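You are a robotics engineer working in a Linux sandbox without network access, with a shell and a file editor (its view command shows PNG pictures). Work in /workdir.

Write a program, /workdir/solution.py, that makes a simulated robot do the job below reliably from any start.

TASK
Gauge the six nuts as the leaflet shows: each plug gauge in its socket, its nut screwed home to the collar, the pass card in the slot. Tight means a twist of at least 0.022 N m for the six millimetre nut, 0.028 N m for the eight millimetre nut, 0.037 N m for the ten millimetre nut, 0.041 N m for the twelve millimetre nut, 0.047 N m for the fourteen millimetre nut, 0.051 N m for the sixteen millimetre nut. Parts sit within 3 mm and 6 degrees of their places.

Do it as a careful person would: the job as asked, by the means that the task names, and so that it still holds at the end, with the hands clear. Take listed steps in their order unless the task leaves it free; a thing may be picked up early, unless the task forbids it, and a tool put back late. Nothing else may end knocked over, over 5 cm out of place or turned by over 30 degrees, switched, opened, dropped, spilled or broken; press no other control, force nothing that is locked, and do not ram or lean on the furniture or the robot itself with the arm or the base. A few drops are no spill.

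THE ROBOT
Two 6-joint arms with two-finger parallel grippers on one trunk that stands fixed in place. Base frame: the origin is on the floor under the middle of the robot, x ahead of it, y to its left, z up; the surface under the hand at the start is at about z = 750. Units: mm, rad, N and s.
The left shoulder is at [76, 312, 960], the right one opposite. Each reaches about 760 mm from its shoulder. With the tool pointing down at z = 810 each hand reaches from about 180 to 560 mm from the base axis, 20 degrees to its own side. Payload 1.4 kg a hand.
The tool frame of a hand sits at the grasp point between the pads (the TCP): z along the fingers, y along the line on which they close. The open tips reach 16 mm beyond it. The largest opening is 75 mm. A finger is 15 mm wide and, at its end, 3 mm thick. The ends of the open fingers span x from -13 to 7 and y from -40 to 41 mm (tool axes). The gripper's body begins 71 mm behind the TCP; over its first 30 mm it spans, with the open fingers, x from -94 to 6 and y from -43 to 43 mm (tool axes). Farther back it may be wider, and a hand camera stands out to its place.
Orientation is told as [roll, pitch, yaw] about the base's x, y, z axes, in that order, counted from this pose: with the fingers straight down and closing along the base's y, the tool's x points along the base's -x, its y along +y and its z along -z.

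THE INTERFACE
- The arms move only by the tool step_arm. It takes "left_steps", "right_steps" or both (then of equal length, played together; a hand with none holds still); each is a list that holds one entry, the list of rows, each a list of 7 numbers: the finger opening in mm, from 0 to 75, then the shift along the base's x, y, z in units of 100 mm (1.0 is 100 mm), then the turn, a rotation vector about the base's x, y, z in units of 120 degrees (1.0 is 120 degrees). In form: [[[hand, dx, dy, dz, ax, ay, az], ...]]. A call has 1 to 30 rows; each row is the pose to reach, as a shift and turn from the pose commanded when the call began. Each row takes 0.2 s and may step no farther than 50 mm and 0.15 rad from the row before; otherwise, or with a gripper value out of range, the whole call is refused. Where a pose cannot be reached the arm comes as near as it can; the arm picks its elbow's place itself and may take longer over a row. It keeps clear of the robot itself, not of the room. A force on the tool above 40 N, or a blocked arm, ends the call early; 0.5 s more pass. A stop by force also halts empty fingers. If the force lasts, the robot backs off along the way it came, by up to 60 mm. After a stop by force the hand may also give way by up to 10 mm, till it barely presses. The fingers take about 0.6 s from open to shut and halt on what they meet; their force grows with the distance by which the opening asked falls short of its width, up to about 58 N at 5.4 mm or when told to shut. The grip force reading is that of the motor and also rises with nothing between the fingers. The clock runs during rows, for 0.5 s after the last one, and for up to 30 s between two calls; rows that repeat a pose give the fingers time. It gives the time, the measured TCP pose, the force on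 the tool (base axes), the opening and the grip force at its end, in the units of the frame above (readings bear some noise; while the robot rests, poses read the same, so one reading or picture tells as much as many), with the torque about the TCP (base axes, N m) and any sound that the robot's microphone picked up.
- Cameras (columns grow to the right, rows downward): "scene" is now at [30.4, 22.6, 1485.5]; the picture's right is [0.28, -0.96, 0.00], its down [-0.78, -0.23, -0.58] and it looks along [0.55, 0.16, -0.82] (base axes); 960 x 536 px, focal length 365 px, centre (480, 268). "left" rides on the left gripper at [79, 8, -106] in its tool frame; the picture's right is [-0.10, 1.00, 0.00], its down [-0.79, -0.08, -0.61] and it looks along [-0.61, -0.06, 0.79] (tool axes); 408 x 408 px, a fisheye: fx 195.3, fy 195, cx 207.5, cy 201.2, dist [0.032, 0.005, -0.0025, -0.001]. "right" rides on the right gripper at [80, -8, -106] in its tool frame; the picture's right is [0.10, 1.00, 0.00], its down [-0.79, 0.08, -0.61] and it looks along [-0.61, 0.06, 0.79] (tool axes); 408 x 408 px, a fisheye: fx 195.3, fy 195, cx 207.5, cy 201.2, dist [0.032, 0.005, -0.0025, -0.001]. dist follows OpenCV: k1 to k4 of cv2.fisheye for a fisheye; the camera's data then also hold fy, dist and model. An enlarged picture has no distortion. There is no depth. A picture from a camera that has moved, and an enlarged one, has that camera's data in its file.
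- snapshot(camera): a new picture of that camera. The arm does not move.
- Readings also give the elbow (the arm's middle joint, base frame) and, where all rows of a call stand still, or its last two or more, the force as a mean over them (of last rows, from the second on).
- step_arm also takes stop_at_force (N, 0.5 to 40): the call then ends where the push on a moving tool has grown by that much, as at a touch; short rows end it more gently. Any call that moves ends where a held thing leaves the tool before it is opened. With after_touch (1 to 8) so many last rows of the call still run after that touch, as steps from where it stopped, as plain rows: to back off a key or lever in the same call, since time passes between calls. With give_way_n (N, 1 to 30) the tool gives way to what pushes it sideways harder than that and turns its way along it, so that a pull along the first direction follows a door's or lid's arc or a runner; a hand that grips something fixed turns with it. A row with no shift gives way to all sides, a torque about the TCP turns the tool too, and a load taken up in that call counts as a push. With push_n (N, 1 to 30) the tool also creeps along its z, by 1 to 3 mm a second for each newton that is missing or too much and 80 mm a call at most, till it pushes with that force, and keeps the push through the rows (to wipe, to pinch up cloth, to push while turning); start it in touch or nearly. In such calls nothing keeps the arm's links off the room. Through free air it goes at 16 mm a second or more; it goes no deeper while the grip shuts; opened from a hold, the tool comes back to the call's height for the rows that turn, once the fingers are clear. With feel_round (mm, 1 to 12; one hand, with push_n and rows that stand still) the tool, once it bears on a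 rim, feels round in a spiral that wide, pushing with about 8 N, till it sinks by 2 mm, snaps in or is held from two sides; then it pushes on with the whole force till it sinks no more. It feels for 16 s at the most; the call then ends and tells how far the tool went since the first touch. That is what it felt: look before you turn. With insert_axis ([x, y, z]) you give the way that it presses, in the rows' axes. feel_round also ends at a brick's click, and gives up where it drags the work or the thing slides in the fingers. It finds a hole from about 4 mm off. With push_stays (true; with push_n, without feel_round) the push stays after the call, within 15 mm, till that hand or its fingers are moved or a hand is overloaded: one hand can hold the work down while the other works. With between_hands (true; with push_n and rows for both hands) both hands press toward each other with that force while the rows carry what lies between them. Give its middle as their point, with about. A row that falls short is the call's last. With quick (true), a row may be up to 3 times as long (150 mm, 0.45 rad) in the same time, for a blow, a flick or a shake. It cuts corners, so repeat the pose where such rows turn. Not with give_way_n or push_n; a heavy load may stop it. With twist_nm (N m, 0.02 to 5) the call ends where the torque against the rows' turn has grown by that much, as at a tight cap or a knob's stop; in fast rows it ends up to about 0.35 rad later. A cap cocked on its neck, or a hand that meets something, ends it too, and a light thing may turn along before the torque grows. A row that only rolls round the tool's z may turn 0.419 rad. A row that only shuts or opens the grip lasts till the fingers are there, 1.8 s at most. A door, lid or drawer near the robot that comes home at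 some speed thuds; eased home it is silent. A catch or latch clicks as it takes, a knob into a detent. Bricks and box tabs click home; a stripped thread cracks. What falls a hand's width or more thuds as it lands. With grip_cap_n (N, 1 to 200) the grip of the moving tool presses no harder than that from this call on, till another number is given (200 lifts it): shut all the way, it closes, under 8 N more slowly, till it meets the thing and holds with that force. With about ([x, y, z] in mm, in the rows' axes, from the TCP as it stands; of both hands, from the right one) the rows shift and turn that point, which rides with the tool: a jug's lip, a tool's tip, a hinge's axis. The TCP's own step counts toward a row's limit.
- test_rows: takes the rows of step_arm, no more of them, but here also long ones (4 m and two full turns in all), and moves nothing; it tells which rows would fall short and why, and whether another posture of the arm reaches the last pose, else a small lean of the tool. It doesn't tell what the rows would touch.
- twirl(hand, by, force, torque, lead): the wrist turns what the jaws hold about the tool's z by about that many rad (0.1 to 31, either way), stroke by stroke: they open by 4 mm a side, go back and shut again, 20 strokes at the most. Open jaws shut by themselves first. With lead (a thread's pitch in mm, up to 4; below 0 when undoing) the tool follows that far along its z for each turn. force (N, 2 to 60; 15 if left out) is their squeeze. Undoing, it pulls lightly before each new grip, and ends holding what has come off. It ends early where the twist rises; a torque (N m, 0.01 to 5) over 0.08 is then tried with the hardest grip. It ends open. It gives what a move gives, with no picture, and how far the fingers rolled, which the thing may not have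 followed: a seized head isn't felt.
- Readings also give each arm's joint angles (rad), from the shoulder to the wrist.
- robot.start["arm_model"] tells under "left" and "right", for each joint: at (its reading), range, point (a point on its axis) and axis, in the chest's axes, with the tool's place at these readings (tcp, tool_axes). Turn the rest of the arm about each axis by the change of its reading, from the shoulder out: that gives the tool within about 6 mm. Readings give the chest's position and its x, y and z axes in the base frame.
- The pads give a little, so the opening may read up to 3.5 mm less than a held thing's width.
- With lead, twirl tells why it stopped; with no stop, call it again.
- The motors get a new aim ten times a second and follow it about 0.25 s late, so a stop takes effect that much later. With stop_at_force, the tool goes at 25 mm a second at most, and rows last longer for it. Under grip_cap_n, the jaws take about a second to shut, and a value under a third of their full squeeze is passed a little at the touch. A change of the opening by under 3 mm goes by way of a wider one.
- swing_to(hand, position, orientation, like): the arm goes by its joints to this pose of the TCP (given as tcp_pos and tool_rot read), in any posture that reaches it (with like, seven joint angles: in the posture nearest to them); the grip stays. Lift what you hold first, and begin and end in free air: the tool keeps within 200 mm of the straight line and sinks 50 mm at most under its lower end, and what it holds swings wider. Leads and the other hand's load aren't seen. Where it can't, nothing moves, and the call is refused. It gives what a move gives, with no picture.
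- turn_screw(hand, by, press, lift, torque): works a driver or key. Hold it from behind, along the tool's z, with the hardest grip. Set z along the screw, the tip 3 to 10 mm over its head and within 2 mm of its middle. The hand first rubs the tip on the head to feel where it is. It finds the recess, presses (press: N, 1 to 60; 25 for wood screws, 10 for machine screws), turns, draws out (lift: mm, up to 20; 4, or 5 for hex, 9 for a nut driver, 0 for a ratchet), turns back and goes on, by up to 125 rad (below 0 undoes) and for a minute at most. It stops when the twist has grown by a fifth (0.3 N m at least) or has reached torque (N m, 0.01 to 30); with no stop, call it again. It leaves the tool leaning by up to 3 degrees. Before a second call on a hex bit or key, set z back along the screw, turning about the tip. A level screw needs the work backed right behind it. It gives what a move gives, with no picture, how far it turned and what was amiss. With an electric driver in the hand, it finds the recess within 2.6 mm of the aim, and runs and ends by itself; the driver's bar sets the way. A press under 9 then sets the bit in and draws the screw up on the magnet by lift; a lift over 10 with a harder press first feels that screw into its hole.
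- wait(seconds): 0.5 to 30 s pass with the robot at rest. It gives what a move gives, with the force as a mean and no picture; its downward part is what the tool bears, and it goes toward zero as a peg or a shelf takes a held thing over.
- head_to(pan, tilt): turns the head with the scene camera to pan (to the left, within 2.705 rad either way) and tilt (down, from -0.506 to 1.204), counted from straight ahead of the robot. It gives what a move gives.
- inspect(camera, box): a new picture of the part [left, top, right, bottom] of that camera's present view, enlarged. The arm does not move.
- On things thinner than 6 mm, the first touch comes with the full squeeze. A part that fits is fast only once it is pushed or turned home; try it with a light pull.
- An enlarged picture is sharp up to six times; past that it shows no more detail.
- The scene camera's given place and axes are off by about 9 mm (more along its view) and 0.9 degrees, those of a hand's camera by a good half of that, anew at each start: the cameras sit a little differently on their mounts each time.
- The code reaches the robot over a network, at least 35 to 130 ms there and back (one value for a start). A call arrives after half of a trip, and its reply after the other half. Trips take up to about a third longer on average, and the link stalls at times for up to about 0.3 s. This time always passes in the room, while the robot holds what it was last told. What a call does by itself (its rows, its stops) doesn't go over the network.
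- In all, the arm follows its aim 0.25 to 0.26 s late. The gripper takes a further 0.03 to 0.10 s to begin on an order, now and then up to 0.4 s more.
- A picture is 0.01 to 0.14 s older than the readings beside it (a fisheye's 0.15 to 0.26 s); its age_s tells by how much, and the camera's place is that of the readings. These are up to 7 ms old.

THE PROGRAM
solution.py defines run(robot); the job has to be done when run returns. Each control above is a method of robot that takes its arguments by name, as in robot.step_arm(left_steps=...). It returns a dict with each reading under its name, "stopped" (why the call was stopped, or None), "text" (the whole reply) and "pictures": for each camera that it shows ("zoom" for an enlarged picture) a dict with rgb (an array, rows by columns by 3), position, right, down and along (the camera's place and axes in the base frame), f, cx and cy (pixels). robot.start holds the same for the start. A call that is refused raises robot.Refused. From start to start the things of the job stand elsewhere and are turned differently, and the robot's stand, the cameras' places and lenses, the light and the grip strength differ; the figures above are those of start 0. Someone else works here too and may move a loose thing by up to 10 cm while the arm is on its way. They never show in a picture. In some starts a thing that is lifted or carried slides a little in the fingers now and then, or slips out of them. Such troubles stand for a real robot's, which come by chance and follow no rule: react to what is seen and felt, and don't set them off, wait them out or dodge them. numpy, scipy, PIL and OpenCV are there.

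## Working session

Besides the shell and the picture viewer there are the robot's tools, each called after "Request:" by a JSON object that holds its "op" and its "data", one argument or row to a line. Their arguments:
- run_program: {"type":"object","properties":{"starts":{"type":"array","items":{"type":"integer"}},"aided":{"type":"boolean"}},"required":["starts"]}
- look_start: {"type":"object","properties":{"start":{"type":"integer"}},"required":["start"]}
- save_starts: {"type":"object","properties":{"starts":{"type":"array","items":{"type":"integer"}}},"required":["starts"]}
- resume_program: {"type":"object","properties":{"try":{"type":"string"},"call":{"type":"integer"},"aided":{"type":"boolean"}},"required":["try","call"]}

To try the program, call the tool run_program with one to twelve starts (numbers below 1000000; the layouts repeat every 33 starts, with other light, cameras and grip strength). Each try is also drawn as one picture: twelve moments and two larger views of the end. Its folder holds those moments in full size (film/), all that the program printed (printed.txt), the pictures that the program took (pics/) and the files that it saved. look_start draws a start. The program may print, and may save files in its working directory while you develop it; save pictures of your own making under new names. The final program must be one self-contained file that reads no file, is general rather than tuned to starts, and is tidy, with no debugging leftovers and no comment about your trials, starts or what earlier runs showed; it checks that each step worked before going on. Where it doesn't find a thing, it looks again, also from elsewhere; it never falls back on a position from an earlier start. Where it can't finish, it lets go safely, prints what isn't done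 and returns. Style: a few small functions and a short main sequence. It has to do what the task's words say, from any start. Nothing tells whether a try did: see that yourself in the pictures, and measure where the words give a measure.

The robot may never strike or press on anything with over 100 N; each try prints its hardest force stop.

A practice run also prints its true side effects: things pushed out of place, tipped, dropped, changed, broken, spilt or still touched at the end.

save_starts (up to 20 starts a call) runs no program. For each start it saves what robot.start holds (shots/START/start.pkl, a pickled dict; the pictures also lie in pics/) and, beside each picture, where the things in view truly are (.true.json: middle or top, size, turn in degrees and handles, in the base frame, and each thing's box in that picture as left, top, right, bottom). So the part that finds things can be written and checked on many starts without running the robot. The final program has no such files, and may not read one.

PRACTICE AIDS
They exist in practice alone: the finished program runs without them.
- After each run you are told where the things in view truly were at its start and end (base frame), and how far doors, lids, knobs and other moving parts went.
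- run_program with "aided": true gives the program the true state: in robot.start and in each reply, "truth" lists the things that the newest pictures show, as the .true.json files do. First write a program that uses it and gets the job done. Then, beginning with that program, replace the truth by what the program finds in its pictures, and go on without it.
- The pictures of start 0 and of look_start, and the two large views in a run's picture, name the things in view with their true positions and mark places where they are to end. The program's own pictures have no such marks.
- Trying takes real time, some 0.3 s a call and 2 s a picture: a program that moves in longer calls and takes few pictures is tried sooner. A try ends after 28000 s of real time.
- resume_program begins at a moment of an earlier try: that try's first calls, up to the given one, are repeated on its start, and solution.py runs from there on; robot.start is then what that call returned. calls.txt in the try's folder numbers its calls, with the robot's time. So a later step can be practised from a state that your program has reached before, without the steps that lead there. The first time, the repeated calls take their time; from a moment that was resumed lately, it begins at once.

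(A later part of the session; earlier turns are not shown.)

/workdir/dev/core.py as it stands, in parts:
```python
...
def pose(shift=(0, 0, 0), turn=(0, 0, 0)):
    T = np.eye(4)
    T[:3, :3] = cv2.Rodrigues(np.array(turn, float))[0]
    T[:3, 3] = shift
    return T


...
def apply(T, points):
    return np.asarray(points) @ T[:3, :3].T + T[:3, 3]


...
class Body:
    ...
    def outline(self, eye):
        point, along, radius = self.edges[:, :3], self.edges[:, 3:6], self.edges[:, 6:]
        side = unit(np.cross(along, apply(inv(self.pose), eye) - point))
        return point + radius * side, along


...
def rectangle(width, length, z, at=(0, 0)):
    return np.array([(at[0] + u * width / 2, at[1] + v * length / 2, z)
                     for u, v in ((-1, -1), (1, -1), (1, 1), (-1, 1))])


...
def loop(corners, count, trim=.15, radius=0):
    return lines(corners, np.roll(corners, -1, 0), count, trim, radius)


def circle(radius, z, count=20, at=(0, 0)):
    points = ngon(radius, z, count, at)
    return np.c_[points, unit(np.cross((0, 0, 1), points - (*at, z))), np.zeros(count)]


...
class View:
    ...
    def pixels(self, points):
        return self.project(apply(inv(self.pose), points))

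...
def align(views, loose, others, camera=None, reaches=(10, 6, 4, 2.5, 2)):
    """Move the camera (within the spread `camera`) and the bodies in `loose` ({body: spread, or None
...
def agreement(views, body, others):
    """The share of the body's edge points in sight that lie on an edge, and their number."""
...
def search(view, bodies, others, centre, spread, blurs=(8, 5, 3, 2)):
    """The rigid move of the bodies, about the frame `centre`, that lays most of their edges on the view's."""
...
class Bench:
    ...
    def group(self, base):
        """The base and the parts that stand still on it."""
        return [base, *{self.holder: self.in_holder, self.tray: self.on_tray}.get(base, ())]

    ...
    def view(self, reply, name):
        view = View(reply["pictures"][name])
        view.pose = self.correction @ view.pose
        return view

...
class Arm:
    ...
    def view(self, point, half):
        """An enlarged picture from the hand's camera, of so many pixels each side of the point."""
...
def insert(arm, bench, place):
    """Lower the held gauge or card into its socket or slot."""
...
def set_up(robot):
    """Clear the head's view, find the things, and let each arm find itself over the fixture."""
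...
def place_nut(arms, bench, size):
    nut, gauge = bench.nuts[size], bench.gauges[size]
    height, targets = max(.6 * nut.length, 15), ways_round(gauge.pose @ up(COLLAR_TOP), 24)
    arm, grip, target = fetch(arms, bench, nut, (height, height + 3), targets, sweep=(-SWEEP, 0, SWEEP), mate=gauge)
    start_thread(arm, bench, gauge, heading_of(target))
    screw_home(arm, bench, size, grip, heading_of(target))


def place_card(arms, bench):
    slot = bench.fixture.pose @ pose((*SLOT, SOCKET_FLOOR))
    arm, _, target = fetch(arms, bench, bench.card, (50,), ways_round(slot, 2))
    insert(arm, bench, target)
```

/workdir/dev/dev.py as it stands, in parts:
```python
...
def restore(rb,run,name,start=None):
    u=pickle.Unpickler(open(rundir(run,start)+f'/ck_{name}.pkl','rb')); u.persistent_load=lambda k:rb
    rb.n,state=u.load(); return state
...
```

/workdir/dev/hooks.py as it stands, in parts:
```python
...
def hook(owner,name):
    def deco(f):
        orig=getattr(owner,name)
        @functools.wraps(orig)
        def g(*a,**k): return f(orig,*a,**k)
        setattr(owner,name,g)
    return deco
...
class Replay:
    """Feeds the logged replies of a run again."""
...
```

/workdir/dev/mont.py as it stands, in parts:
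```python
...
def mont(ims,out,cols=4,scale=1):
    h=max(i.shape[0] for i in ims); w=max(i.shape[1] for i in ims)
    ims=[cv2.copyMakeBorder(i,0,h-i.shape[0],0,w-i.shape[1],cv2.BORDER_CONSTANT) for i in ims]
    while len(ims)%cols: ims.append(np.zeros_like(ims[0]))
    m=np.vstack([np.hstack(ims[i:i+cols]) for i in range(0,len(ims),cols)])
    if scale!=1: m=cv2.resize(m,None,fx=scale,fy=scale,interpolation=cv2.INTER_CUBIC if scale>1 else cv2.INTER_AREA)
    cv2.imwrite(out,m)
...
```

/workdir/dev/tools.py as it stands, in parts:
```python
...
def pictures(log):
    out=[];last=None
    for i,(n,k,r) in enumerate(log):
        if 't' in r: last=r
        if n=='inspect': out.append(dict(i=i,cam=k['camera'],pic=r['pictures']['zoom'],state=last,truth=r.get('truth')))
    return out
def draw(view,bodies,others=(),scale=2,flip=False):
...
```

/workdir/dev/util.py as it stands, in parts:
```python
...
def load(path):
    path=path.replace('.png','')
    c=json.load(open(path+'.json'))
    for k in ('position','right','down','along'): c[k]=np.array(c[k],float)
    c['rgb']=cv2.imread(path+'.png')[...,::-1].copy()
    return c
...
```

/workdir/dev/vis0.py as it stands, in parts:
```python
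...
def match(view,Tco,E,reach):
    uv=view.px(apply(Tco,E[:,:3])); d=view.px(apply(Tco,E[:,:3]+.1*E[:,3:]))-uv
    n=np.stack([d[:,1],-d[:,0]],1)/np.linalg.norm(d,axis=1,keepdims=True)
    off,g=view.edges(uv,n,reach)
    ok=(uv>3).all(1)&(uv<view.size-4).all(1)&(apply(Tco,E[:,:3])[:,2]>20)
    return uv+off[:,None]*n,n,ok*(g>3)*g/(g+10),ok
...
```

View /workdir/pics/a.png

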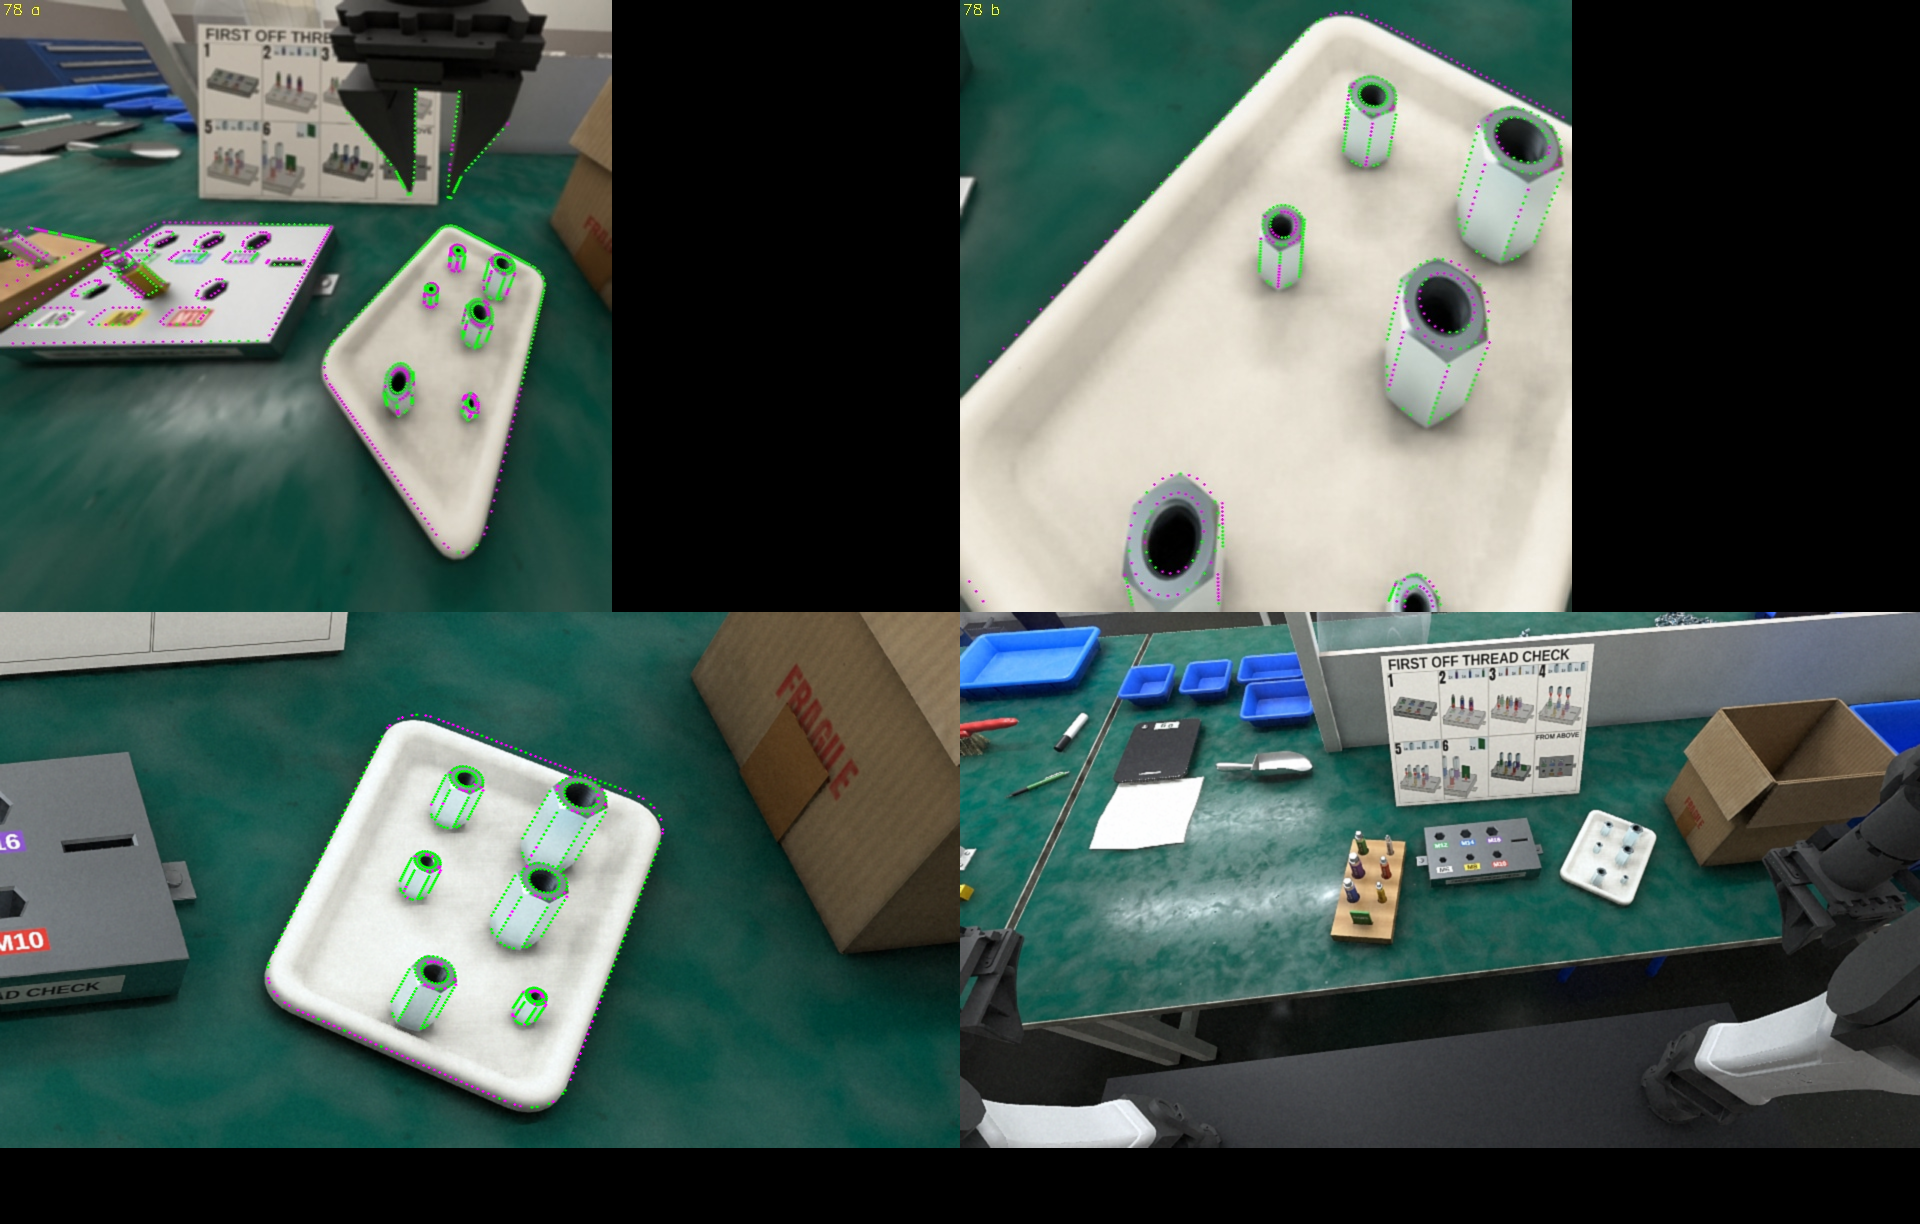

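View /workdir/pics/b.png

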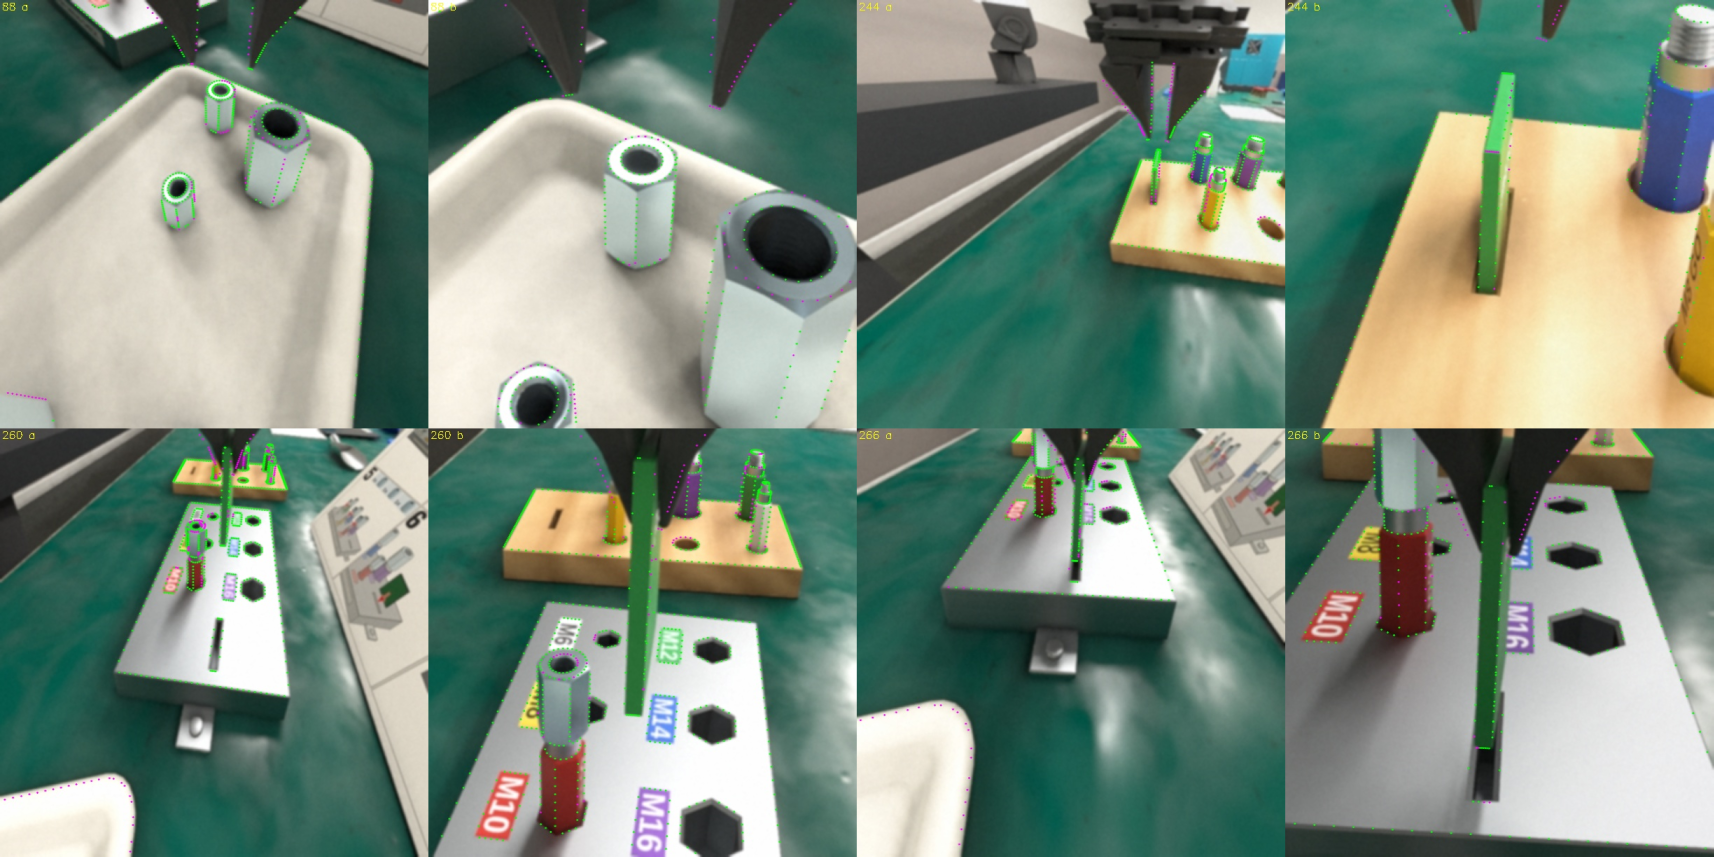

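```bash
mkdir -p /tmp/w; cd /tmp/w; cat > t1.py <<'E'
import sys; sys.path.insert(0,'/workdir/dev')
from hooks import *
rb=RB[0]=Replay(16,101); bench,arms=restore(rb,16,'n10',101)
ims=[]
@hook(core,'refit')
def _(o,views,part,others,*a,**k):
    if rb.n>=260:
        ims.append(draw(views[1],[part],others,3,True)[:, 350:850])
    q=o(views,part,others,*a,**k)
    if rb.n>=260:
        ims.append(draw(views[1],[part],others,3,True)[:, 350:850])
        mont(ims,'/workdir/pics/a.png',4,.7)
        if rb.n>=266: raise SystemExit
    return q
core.place_card(arms,bench)
E
python3 t1.py; cat dbg.txt | cut -c1-150
```

```text
235 PLAN pass card right lean 32 merit 12 t 392.9
239   sight r holder [0.9 -0.7 -0.8 0.0 0.2 0.3] q0.97
239     refit pass card q0.84 [0.2 -0.0 -0.0 -0.1 -0.4 0.9] at [395.1 143.9 787.0] true [398.0, 143.0, 787.0] yaw -87.0 tilt 0
241   settle 2 [0.2 0.6 1.4 0.1 0.0 -0.2] trim [-0.9 8.4 -9.9 4.9 1.2 -0.7]
244   sight r holder [-0.6 0.4 0.3 -0.0 0.1 -0.0] q0.98
244     refit pass card q0.84 [-0.1 0.1 0.0 -0.0 0.2 -0.5] at [395.2 143.9 787.0] true [398.0, 143.0, 787.0] yaw -87.0 tilt 0
251   settle 6 [-0.5 0.6 -0.1 0.0 0.1 0.1] trim [-0.4 2.5 -4.8 2.2 1.2 -2.2]
252   grip (0, 60) gap 3.1 [-0.5 -0.4 -0.3 -0.1 0.2 -0.3]
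256   rise 35 [-0.3 0.4 1.3 0.2 0.0 0.0] gap 3.1
260     refit pass card q0.91 [2.4 -1.0 0.3 -0.3 0.5 0.3] at [495.4 -169.5 930.9] true [497.0, -172.0, 932.0] yaw -90.0 tilt 1
260   sight r fixture [0.5 -0.0 0.1 -0.0 0.0 -0.3] q0.98Traceback (most recent call last):
  File "/tmp/w/t1.py", line 15, in <module>
    core.place_card(arms,bench)
    ~~~~~~~~~~~~~~~^^^^^^^^^^^^
  File "/workdir/dev/core.py", line 1114, in place_card
    insert(arm, bench, target)
    ~~~~~~^^^^^^^^^^^^^^^^^^^^
  File "/workdir/dev/core.py", line 955, in insert
    arm.settle(up(depth + 14) @ place @ inv(arm.in_hand), 2)
    ~~~~~~~~~~^^^^^^^^^^^^^^^^^^^^^^^^^^^^^^^^^^^^^^^^^^^^^^
  File "/workdir/dev/hooks.py", line 23, in g
    def g(*a,**k): return f(orig,*a,**k)
                          ~^^^^^^^^^^^^^
  File "/workdir/dev/hooks.py", line 42, in _
    n=RB[0].n; r=o(arm,goal,within,*a,**k); say('  settle',RB[0].n-n,miss(arm,goal),'trim',f1(arm.trim*1e3)); return r
                 ~^^^^^^^^^^^^^^^^^^^^^^^^
  File "/workdir/dev/core.py", line 708, in settle
    self.go(goal)
    ~~~~~~~^^^^^^
  File "/workdir/dev/core.py", line 684, in go
    self.follow(path[1:] + path[-1:], opening)
    ~~~~~~~~~~~^^^^^^^^^^^^^^^^^^^^^^^^^^^^^^^
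  File "/workdir/dev/core.py", line 670, in follow
    reply = self.robot.step_arm(**{f"{self.name}_steps": [rows]}, **options)
  File "/workdir/dev/hooks.py", line 75, in f
    assert name==n,(s.n,name,n)
           ^^^^^^^
AssertionError: (263, 'wait', 'step_arm')
```

View /workdir/pics/a.png

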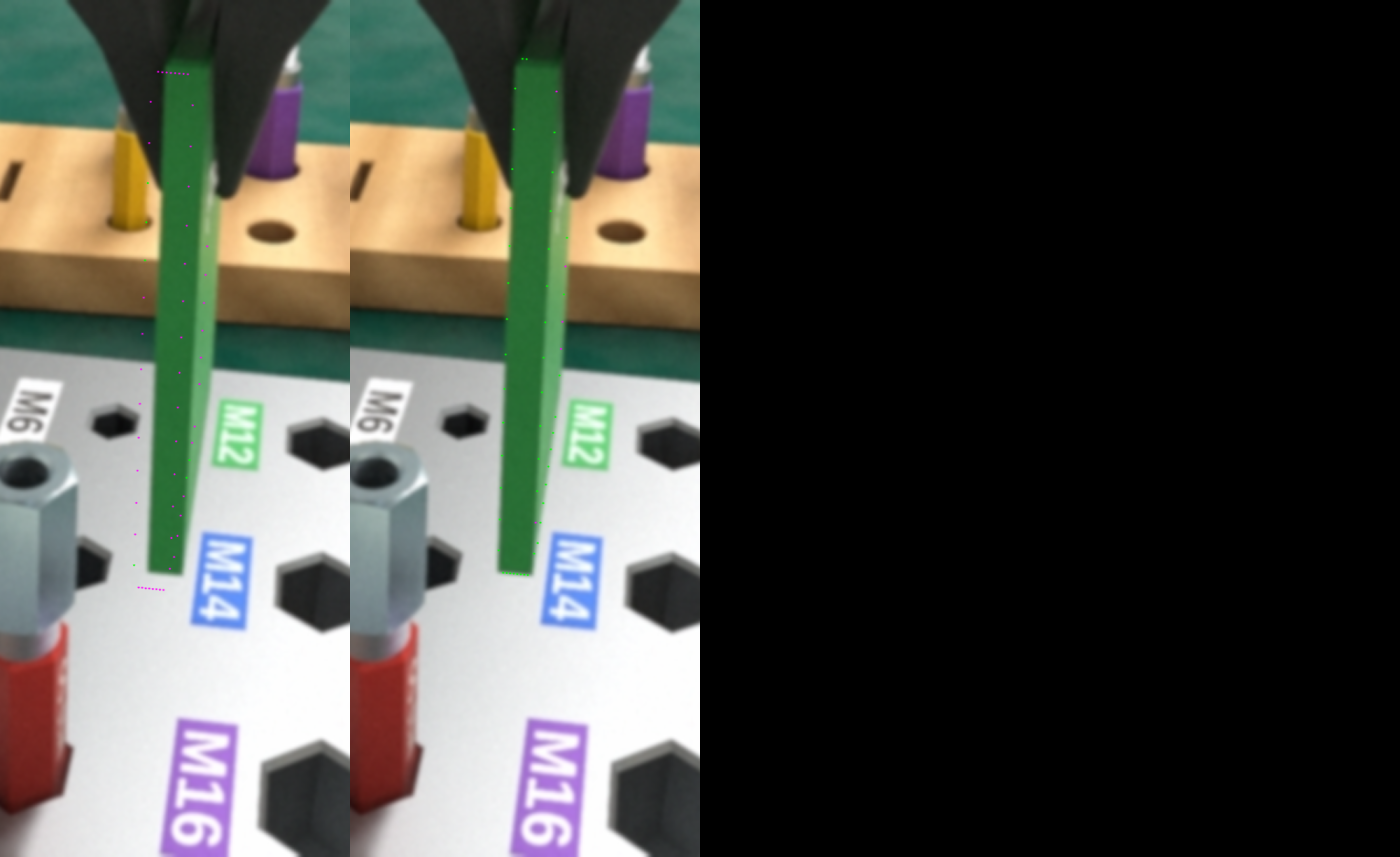

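```bash
cd /workdir; python3 - <<'E'
import glob,re,json,numpy as np
for f in sorted(glob.glob('runs/01[56]_*/dbg.txt')):
    L=open(f).read().split('\n'); arm=None; state=0
    for l in L:
        m=re.match(r'\d+ PLAN (.*) (left|right) lean (\S+)',l)
        if m: name,arm,lean=m.groups(); state=0; ref=[]
        if ' grip (0' in l and state==0: state=1
        m=re.search(r'refit (.*) q(\S+) (\[.*?\]) at \[(.*?)\] true \[(.*?)\]',l)
        if m and state==1 and m.group(1)==name:
            err=np.array(m.group(4).split(),float)-np.array(m.group(5).split(','),float)
            ref.append((m.group(3),err))
        if ' grip (' in l and ' grip (0' not in l and state==1: state=2
        if m and state==2 and m.group(1)==name and ref:
            err=np.array(m.group(4).split(),float)-np.array(m.group(5).split(','),float)
            if f[5:8]=='016' or name in('M16 gauge','M6 gauge'): print(f[5:17],arm[0],name,lean,ref[0][0],ref[1][0],(ref[1][1]-err).round(1))
            state=3
d=json.load(open(glob.glob('shots/*/pics/*scene*.true.json')[0]))
print([t for t in (d if isinstance(d,list) else d['things']) if 'card' in t['name'] or 'tray' in t['name']])
E
```

```text
015_start100 r M16 gauge 24 [0.1 0.3 0.2 -0.0 -1.1 -0.1] [0.1 -0.4 0.1 0.0 -0.1 0.0] [0.1 0.1 0.2]
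015_start100 r M6 gauge 24 [0.2 0.3 0.4 0.1 -0.7 0.0] [-0.1 0.0 0.4 0.0 -0.1 -0.1] [0.7 1.  0.6]
015_start102 r M16 gauge 36 [0.4 -0.1 0.4 0.3 -0.9 0.1] [0.2 -0.3 -0.0 0.2 -0.1 -0.1] [ 0.3  0.1 -0.4]
015_start102 l M6 gauge 24 [0.0 0.2 0.5 0.1 -0.2 0.5] [-0.0 0.6 -0.1 -0.1 -0.1 0.5] [ 2.2 -1.5 -1.3]
015_start103 l M16 gauge 32 [0.1 -0.3 -0.3 -0.3 -0.8 0.1] [-0.1 0.0 -0.2 -0.1 0.0 0.1] [ 0.5 -0.7 -0.4]
015_start103 l M6 gauge 24 [0.2 0.0 0.2 0.0 -0.9 -0.0] [-0.1 0.1 0.4 0.1 0.3 -0.0] [ 1.8 -1.2 -0.7]
015_start105 r M16 gauge 40 [0.6 0.4 -0.2 -0.2 -1.7 -0.1] [0.0 -0.0 -0.2 -0.1 -0.1 0.0] [0.3 0.2 0.6]
015_start105 l M6 gauge 28 [0.1 -0.2 0.7 -0.2 -0.5 0.0] [-0.1 0.3 -0.1 -0.0 0.1 0.0] [ 1.7 -1.4 -1.2]
015_start99/ l M16 gauge 28 [0.2 -0.3 0.0 -0.4 -0.9 0.1] [-0.1 0.2 -0.5 -0.2 -0.1 0.1] [ 0.5 -0.7  0.3]
015_start99/ l M6 gauge 24 [0.1 -0.3 0.1 0.0 -0.5 0.3] [-0.1 0.4 0.2 -0.0 -0.2 0.5] [ 1.  -1.  -1.1]
016_start100 r M12 gauge 24 [0.5 -0.4 -0.1 0.2 -1.3 -0.1] [-0.2 -0.1 -0.1 0.0 0.2 0.1] [-0.1 -0.5 -0.1]
016_start100 r M12 nut 24 [-0.7 -0.8 0.1 -0.1 1.2 0.0] [-0.5 -0.1 0.3 -0.1 0.3 -0.0] [ 0.4  0.2 -0.9]
016_start100 r pass card 24 [0.2 -0.8 0.4 -0.0 -0.3 -0.2] [-0.0 0.1 0.1 -0.0 -0.0 -0.1] [0.1 0.5 0.7]
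016_start101 r M10 gauge 40 [0.5 0.1 -0.1 -0.1 -1.1 0.1] [0.2 -0.2 0.2 -0.0 -0.1 -0.1] [0.5 0.7 0. ]
016_start101 r M10 nut 20 [-0.2 -0.8 0.3 0.0 -0.1 0.1] [-0.4 0.2 0.2 -0.0 -0.0 0.0] [ 1.   1.1 -1.5]
016_start102 r M14 gauge 28 [0.4 0.4 0.4 0.3 -1.0 0.1] [-0.0 -0.1 -0.3 0.1 0.2 0.1] [0.4 0.5 0.1]
016_start102 r M14 nut 24 [0.5 0.1 -0.1 0.0 0.9 -0.3] [0.3 0.3 0.2 -0.0 -0.1 -0.1] [ 1.   0.  -0.4]
016_start102 r pass card 24 [0.3 0.0 1.2 -0.0 -0.2 0.0] [-0.0 0.1 -0.2 0.0 -0.1 0.0] [0.  0.2 0.9]
016_start103 l M16 gauge 32 [-0.0 -0.3 -0.4 -0.2 -0.8 0.3] [-0.0 0.1 0.0 -0.2 -0.0 0.2] [0.6 0.3 0.1]
016_start103 r M16 nut 28 [-0.4 0.7 0.5 0.0 0.4 -0.3] [-0.2 0.0 -0.2 -0.0 0.4 0.1] [ 0.8  0.9 -0.4]
016_start103 r pass card 28 [0.4 0.6 1.5 0.1 -0.9 -0.0] [-0.1 0.1 -0.1 -0.0 0.0 0.0] [ 0.1 -0.3  1.4]
016_start105 r M8 gauge 24 [0.1 0.2 -0.1 -0.0 -1.0 -0.3] [-0.1 -0.1 -0.3 0.1 -0.0 -0.1] [ 0.1  0.7 -0.6]
016_start99/ l M6 gauge 24 [0.3 -0.3 0.6 -0.0 -1.2 0.2] [-0.1 0.3 -0.6 -0.0 0.1 0.4] [ 0.4 -0.3 -0.9]
016_start99/ r M6 nut 28 [-0.2 -0.9 -0.0 -0.1 0.1 0.1] [-0.2 -0.0 0.3 -0.0 -0.0 -0.0] [0.2 0.4 0. ]
016_start99/ l pass card 40 [3.0 0.1 -0.9 -0.1 1.3 -0.2] [-0.0 0.2 0.3 0.0 -0.1 0.2] [ 0.4 -2.  -0.8]
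[{'name': 'green pass card', 'centre': [356.0, 114.0, 787.0], 'size': [34.0, 4.0, 62.0], 'yaw': -77.0, 'tilt': 0, 'foot_top_z': [756.0, 818.0], 'box': [363, 300, 386, 318]}, {'name': 'first off tray', 'centre': [367.0, -411.0, 758.0], 'size': [146.0, 206.0, 16.0], 'yaw': -78.0, 'tilt': 0, 'foot_top_z': [750.0, 766.0], 'box': [586, 231, 695, 328]}]
```

```bash
cd /tmp/w; cat > t2.py <<'E'
import sys; sys.path.insert(0,'/workdir/dev')
from hooks import *
PICS[0]=False
rb=RB[0]=Replay(16,101); bench,arms=restore(rb,16,'g10',101)
ims=[]
@hook(core,'refit')
def _(o,views,part,others,*a,**k):
    if rb.n==88:
        v=views[0]; im=cv2.resize(v.image[...,::-1].clip(0,255).astype(np.uint8),None,fx=2.5,fy=2.5,interpolation=cv2.INTER_CUBIC)
        im=cv2.convertScaleAbs(im,alpha=2,beta=-230); im0=im.copy()
        for w,z,c in ((120,3,(0,0,255)),(110,3,(0,200,0)),(100,3,(255,0,0)),(133,16,(0,200,255))):
            P=v.pixels(apply(bench.tray.pose,loop(rectangle(w,w+60,z),40,0)[:,:3]))
            for p in (P+.5)*2.5-.5: cv2.circle(im,tuple(np.int32(p)),2,c,-1)
        mont([im0[::-1,::-1].copy(),im[::-1,::-1].copy()],'/workdir/pics/a.png',2,.9); raise SystemExit
    return o(views,part,others,*a,**k)
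core.place_nut(arms,bench,10)
E
python3 t2.py
cat > t3.py <<'E'
import sys; sys.path.insert(0,'/workdir/dev')
from hooks import *
PICS[0]=False
rb=RB[0]=Replay(16,105)
@hook(core,'align')
def _(o,views,loose,others,*a,**k):
    o(views,loose,others,*a,**k)
    for b in loose:
        if b.name=='tray': print(vec(b.pose),agreement(views,b,others),vec(views[0].pose))
core.set_up(rb)
E
python3 t3.py 2>&1 | tail -8
```

```text
[ 505.26 -423.2   759.06    0.97    1.21   53.04] (np.float64(0.9322916666666666), 192) [  29.9    -9.2  1481.9  -102.68  115.93  -33.92]
[ 505.22 -423.16  759.12   -1.44    1.16 -126.95] (np.float64(0.9270833333333334), 192) [  29.9    -9.2  1481.9  -102.68  115.93  -33.92]
[ 504.2  -419.89  750.      0.      0.     53.19] (np.float64(0.49038461538461536), 208) [  33.58  -11.75 1472.2  -102.48  116.1   -33.43]
```

View /workdir/pics/a.png

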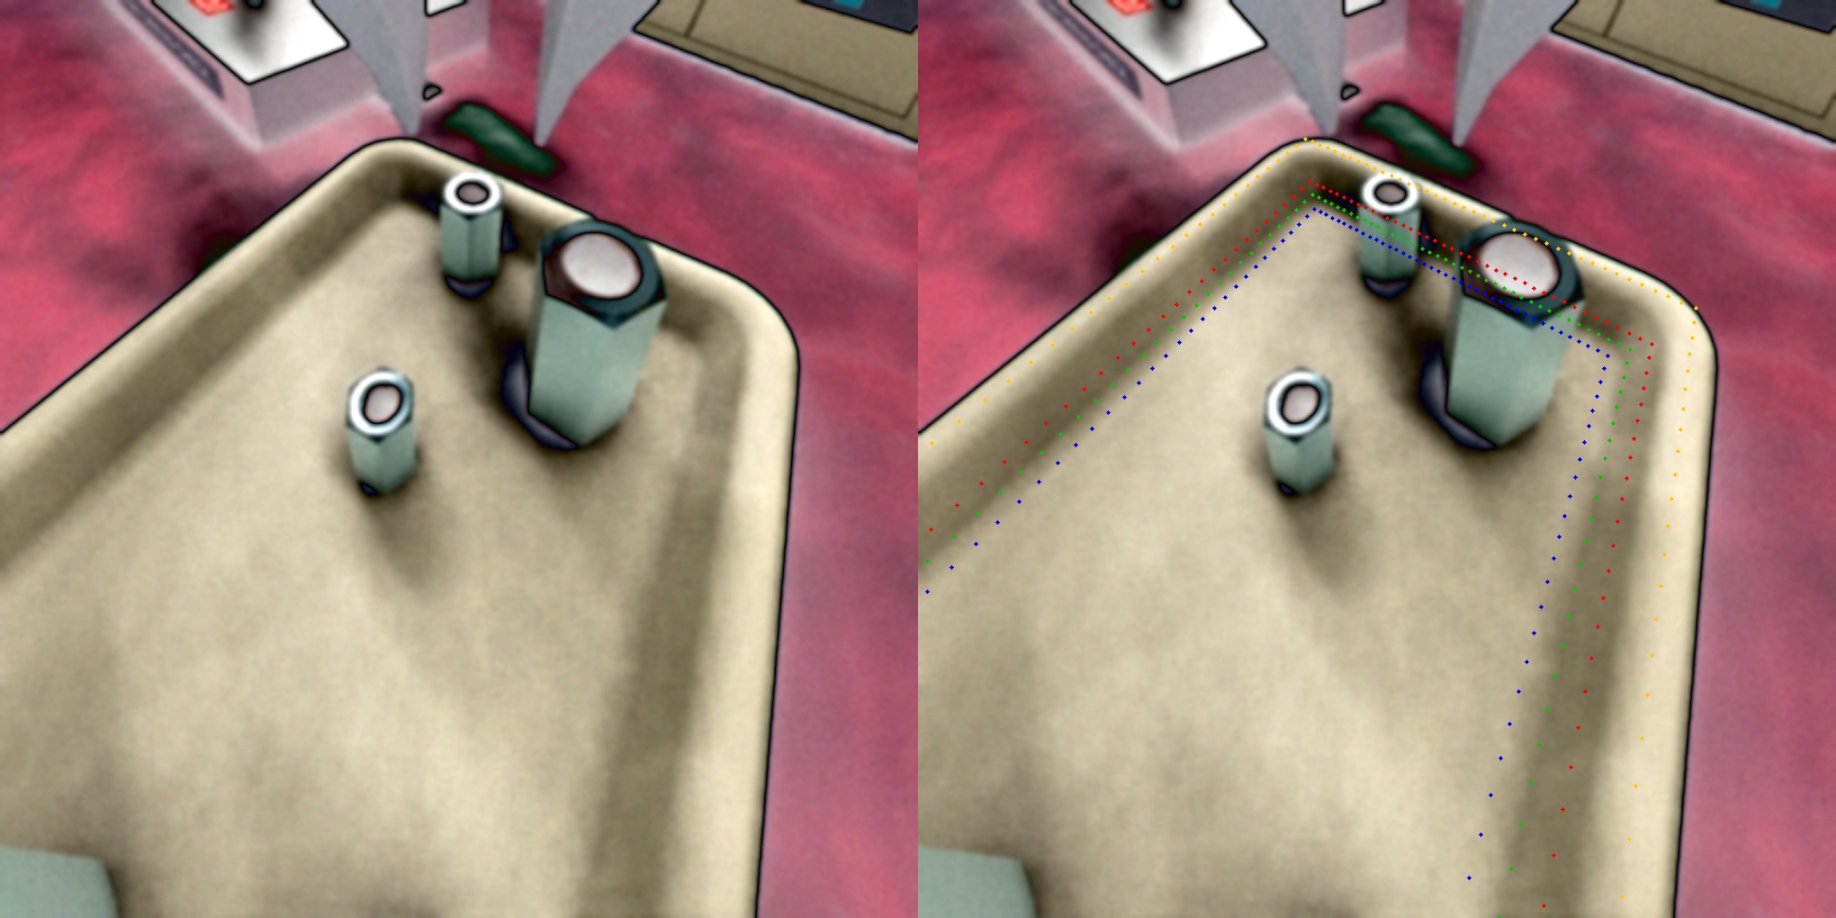

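```bash
cd /tmp/w; cat > t3.py <<'E'
import sys; sys.path.insert(0,'/workdir/dev')
from hooks import *
PICS[0]=False
rb=RB[0]=Replay(16,105)
ims=[]
@hook(core,'match_edges')
def _(o,view,b,others,reach):
    r=o(view,b,others,reach)
    if b.name=='tray' and len(r[0]) and ON[0]:
        ON[0]=0
        d=((r[1]-view.pixels(apply(b.pose,r[0])))*r[2]).sum(1)
        print(reach,len(d),np.percentile(d,[10,50,90]),vec(b.pose),vec(view.pose)[:3])
        if len(d)>150: ims.append(draw(view,[b],others,1))
        ON[0]=1
    return r
ON=[0]
@hook(core,'align')
def _(o,views,loose,others,*a,**k):
    ON[0]=len(views)==3
    o(views,loose,others,*a,**k)
    if ON[0]: mont(ims[:4],'/workdir/pics/a.png',2,.9); raise SystemExit
core.set_up(rb)
E
python3 t3.py 2>&1 | tail -18
```

```text
12 15 [-4.28 -2.6  -0.66] [ 511.22 -428.39  750.      0.      0.     53.05] [  29.9   -9.2 1481.9]
12 192 [-2.29 -1.06  1.58] [ 511.22 -428.39  750.      0.      0.     53.05] [  29.9   -9.2 1481.9]
8 16 [-1.17  0.29  0.94] [ 510.54 -426.98  750.      0.      0.     53.08] [  31.16   -8.03 1465.06]
8 192 [-0.2   0.41  2.61] [ 510.54 -426.98  750.      0.      0.     53.08] [  31.16   -8.03 1465.06]
5 16 [-0.95  0.49  1.35] [ 509.25 -426.25  750.      0.      0.     53.08] [  31.81   -8.31 1465.52]
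5 192 [-0.03  0.59  3.03] [ 509.25 -426.25  750.      0.      0.     53.08] [  31.81   -8.31 1465.52]
3 16 [-1.42  0.58  1.11] [ 507.15 -424.34  750.      0.      0.     53.09] [  32.65   -9.33 1468.36]
3 192 [0.   0.42 3.4 ] [ 507.15 -424.34  750.      0.      0.     53.09] [  32.65   -9.33 1468.36]
2 16 [-1.27  0.57  1.41] [ 504.86 -421.45  750.      0.      0.     53.11] [  33.45  -10.92 1471.69]
2 192 [-1.16  0.44  0.92] [ 504.86 -421.45  750.      0.      0.     53.11] [  33.45  -10.92 1471.69]
```

View /workdir/pics/a.png

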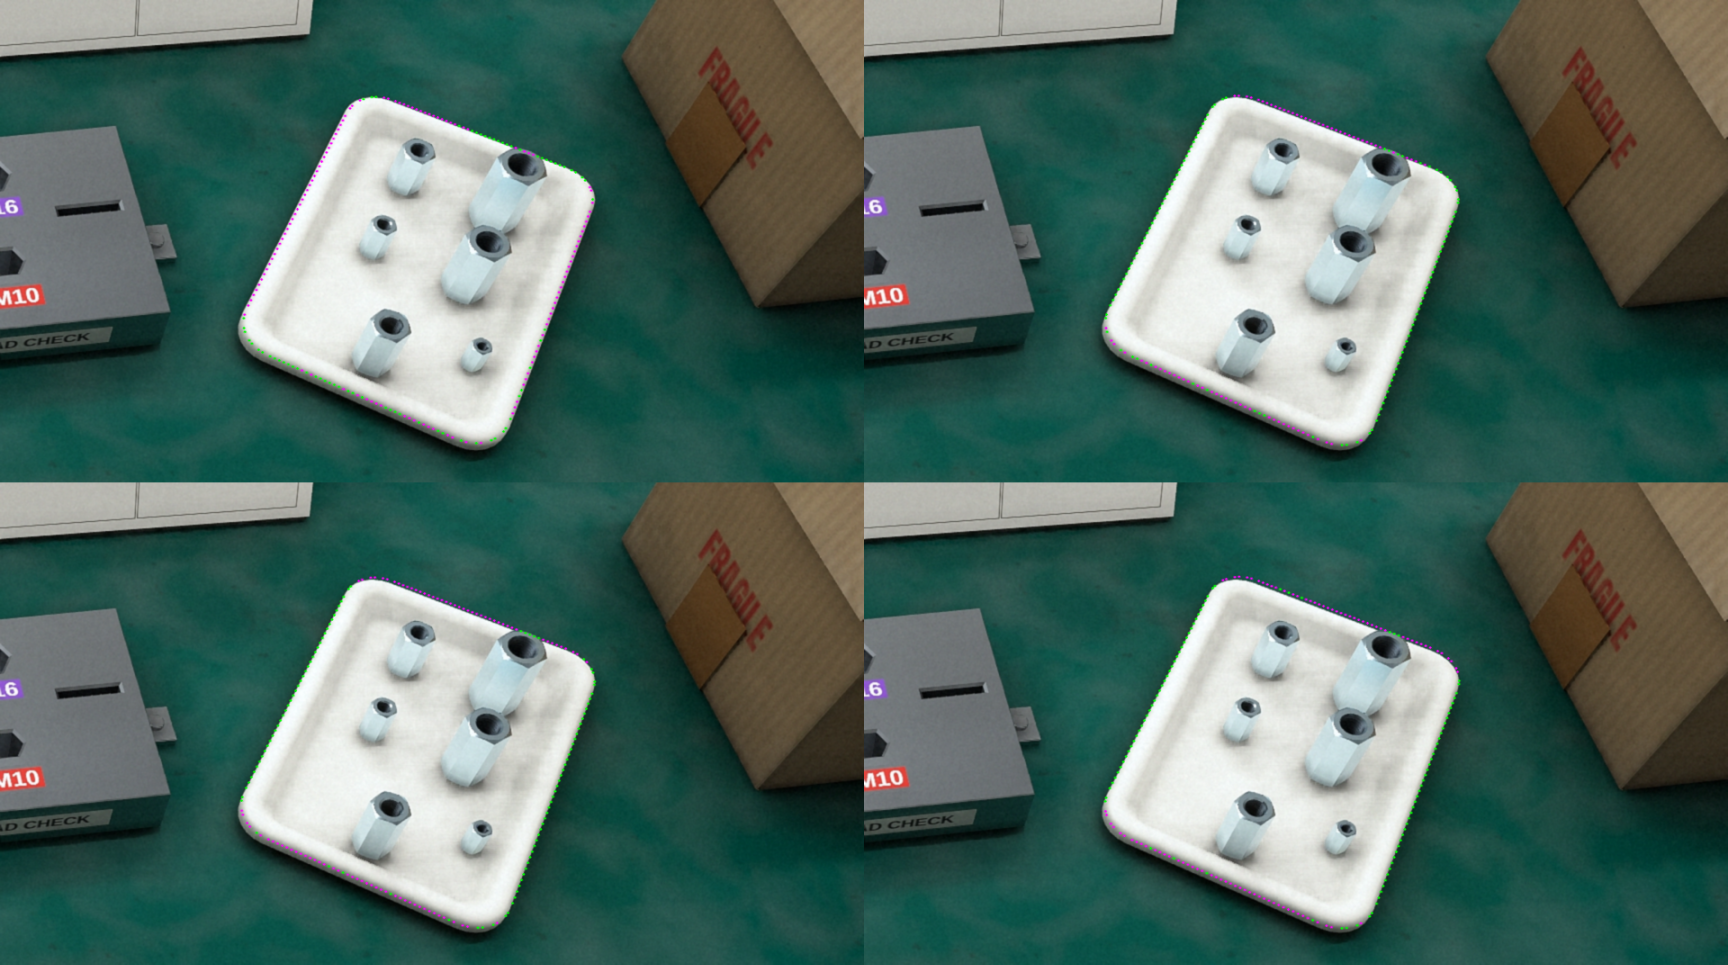

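```bash
cd /tmp/w; cat > t4.py <<'E'
import sys; sys.path.insert(0,'/workdir/dev')
from hooks import *
ims=[]
for st in (99,100,101,102,103,105):
    rb=RB[0]=Replay(16,st); bench,arms=restore(rb,16,'setup',st)
    P=[p for p in pictures(rb.log) if p['cam']=='scene']
    v=bench.view({'pictures':{'z':P[-1]['pic']}},'z'); t=bench.tray
    full=t.edges
    pts,al=t.outline(v.pose[:3,3]); t.edges=full[pts[:,2]>9.6-1]
    align([v],{t:ON_TABLE},bench.things); t.edges=full
    im=draw(v,[t],bench.things,3)
    px=v.pixels(apply(t.pose,pts)); k=px[:,1].argmax(); x,y=np.int32(px[k]*3)
    ims.append(im[max(y-250,0):y+60,max(x-300,0):x+300])
mont(ims,'/workdir/pics/a.png',3,1)
E
python3 t4.py
```

```text
(no output)
```

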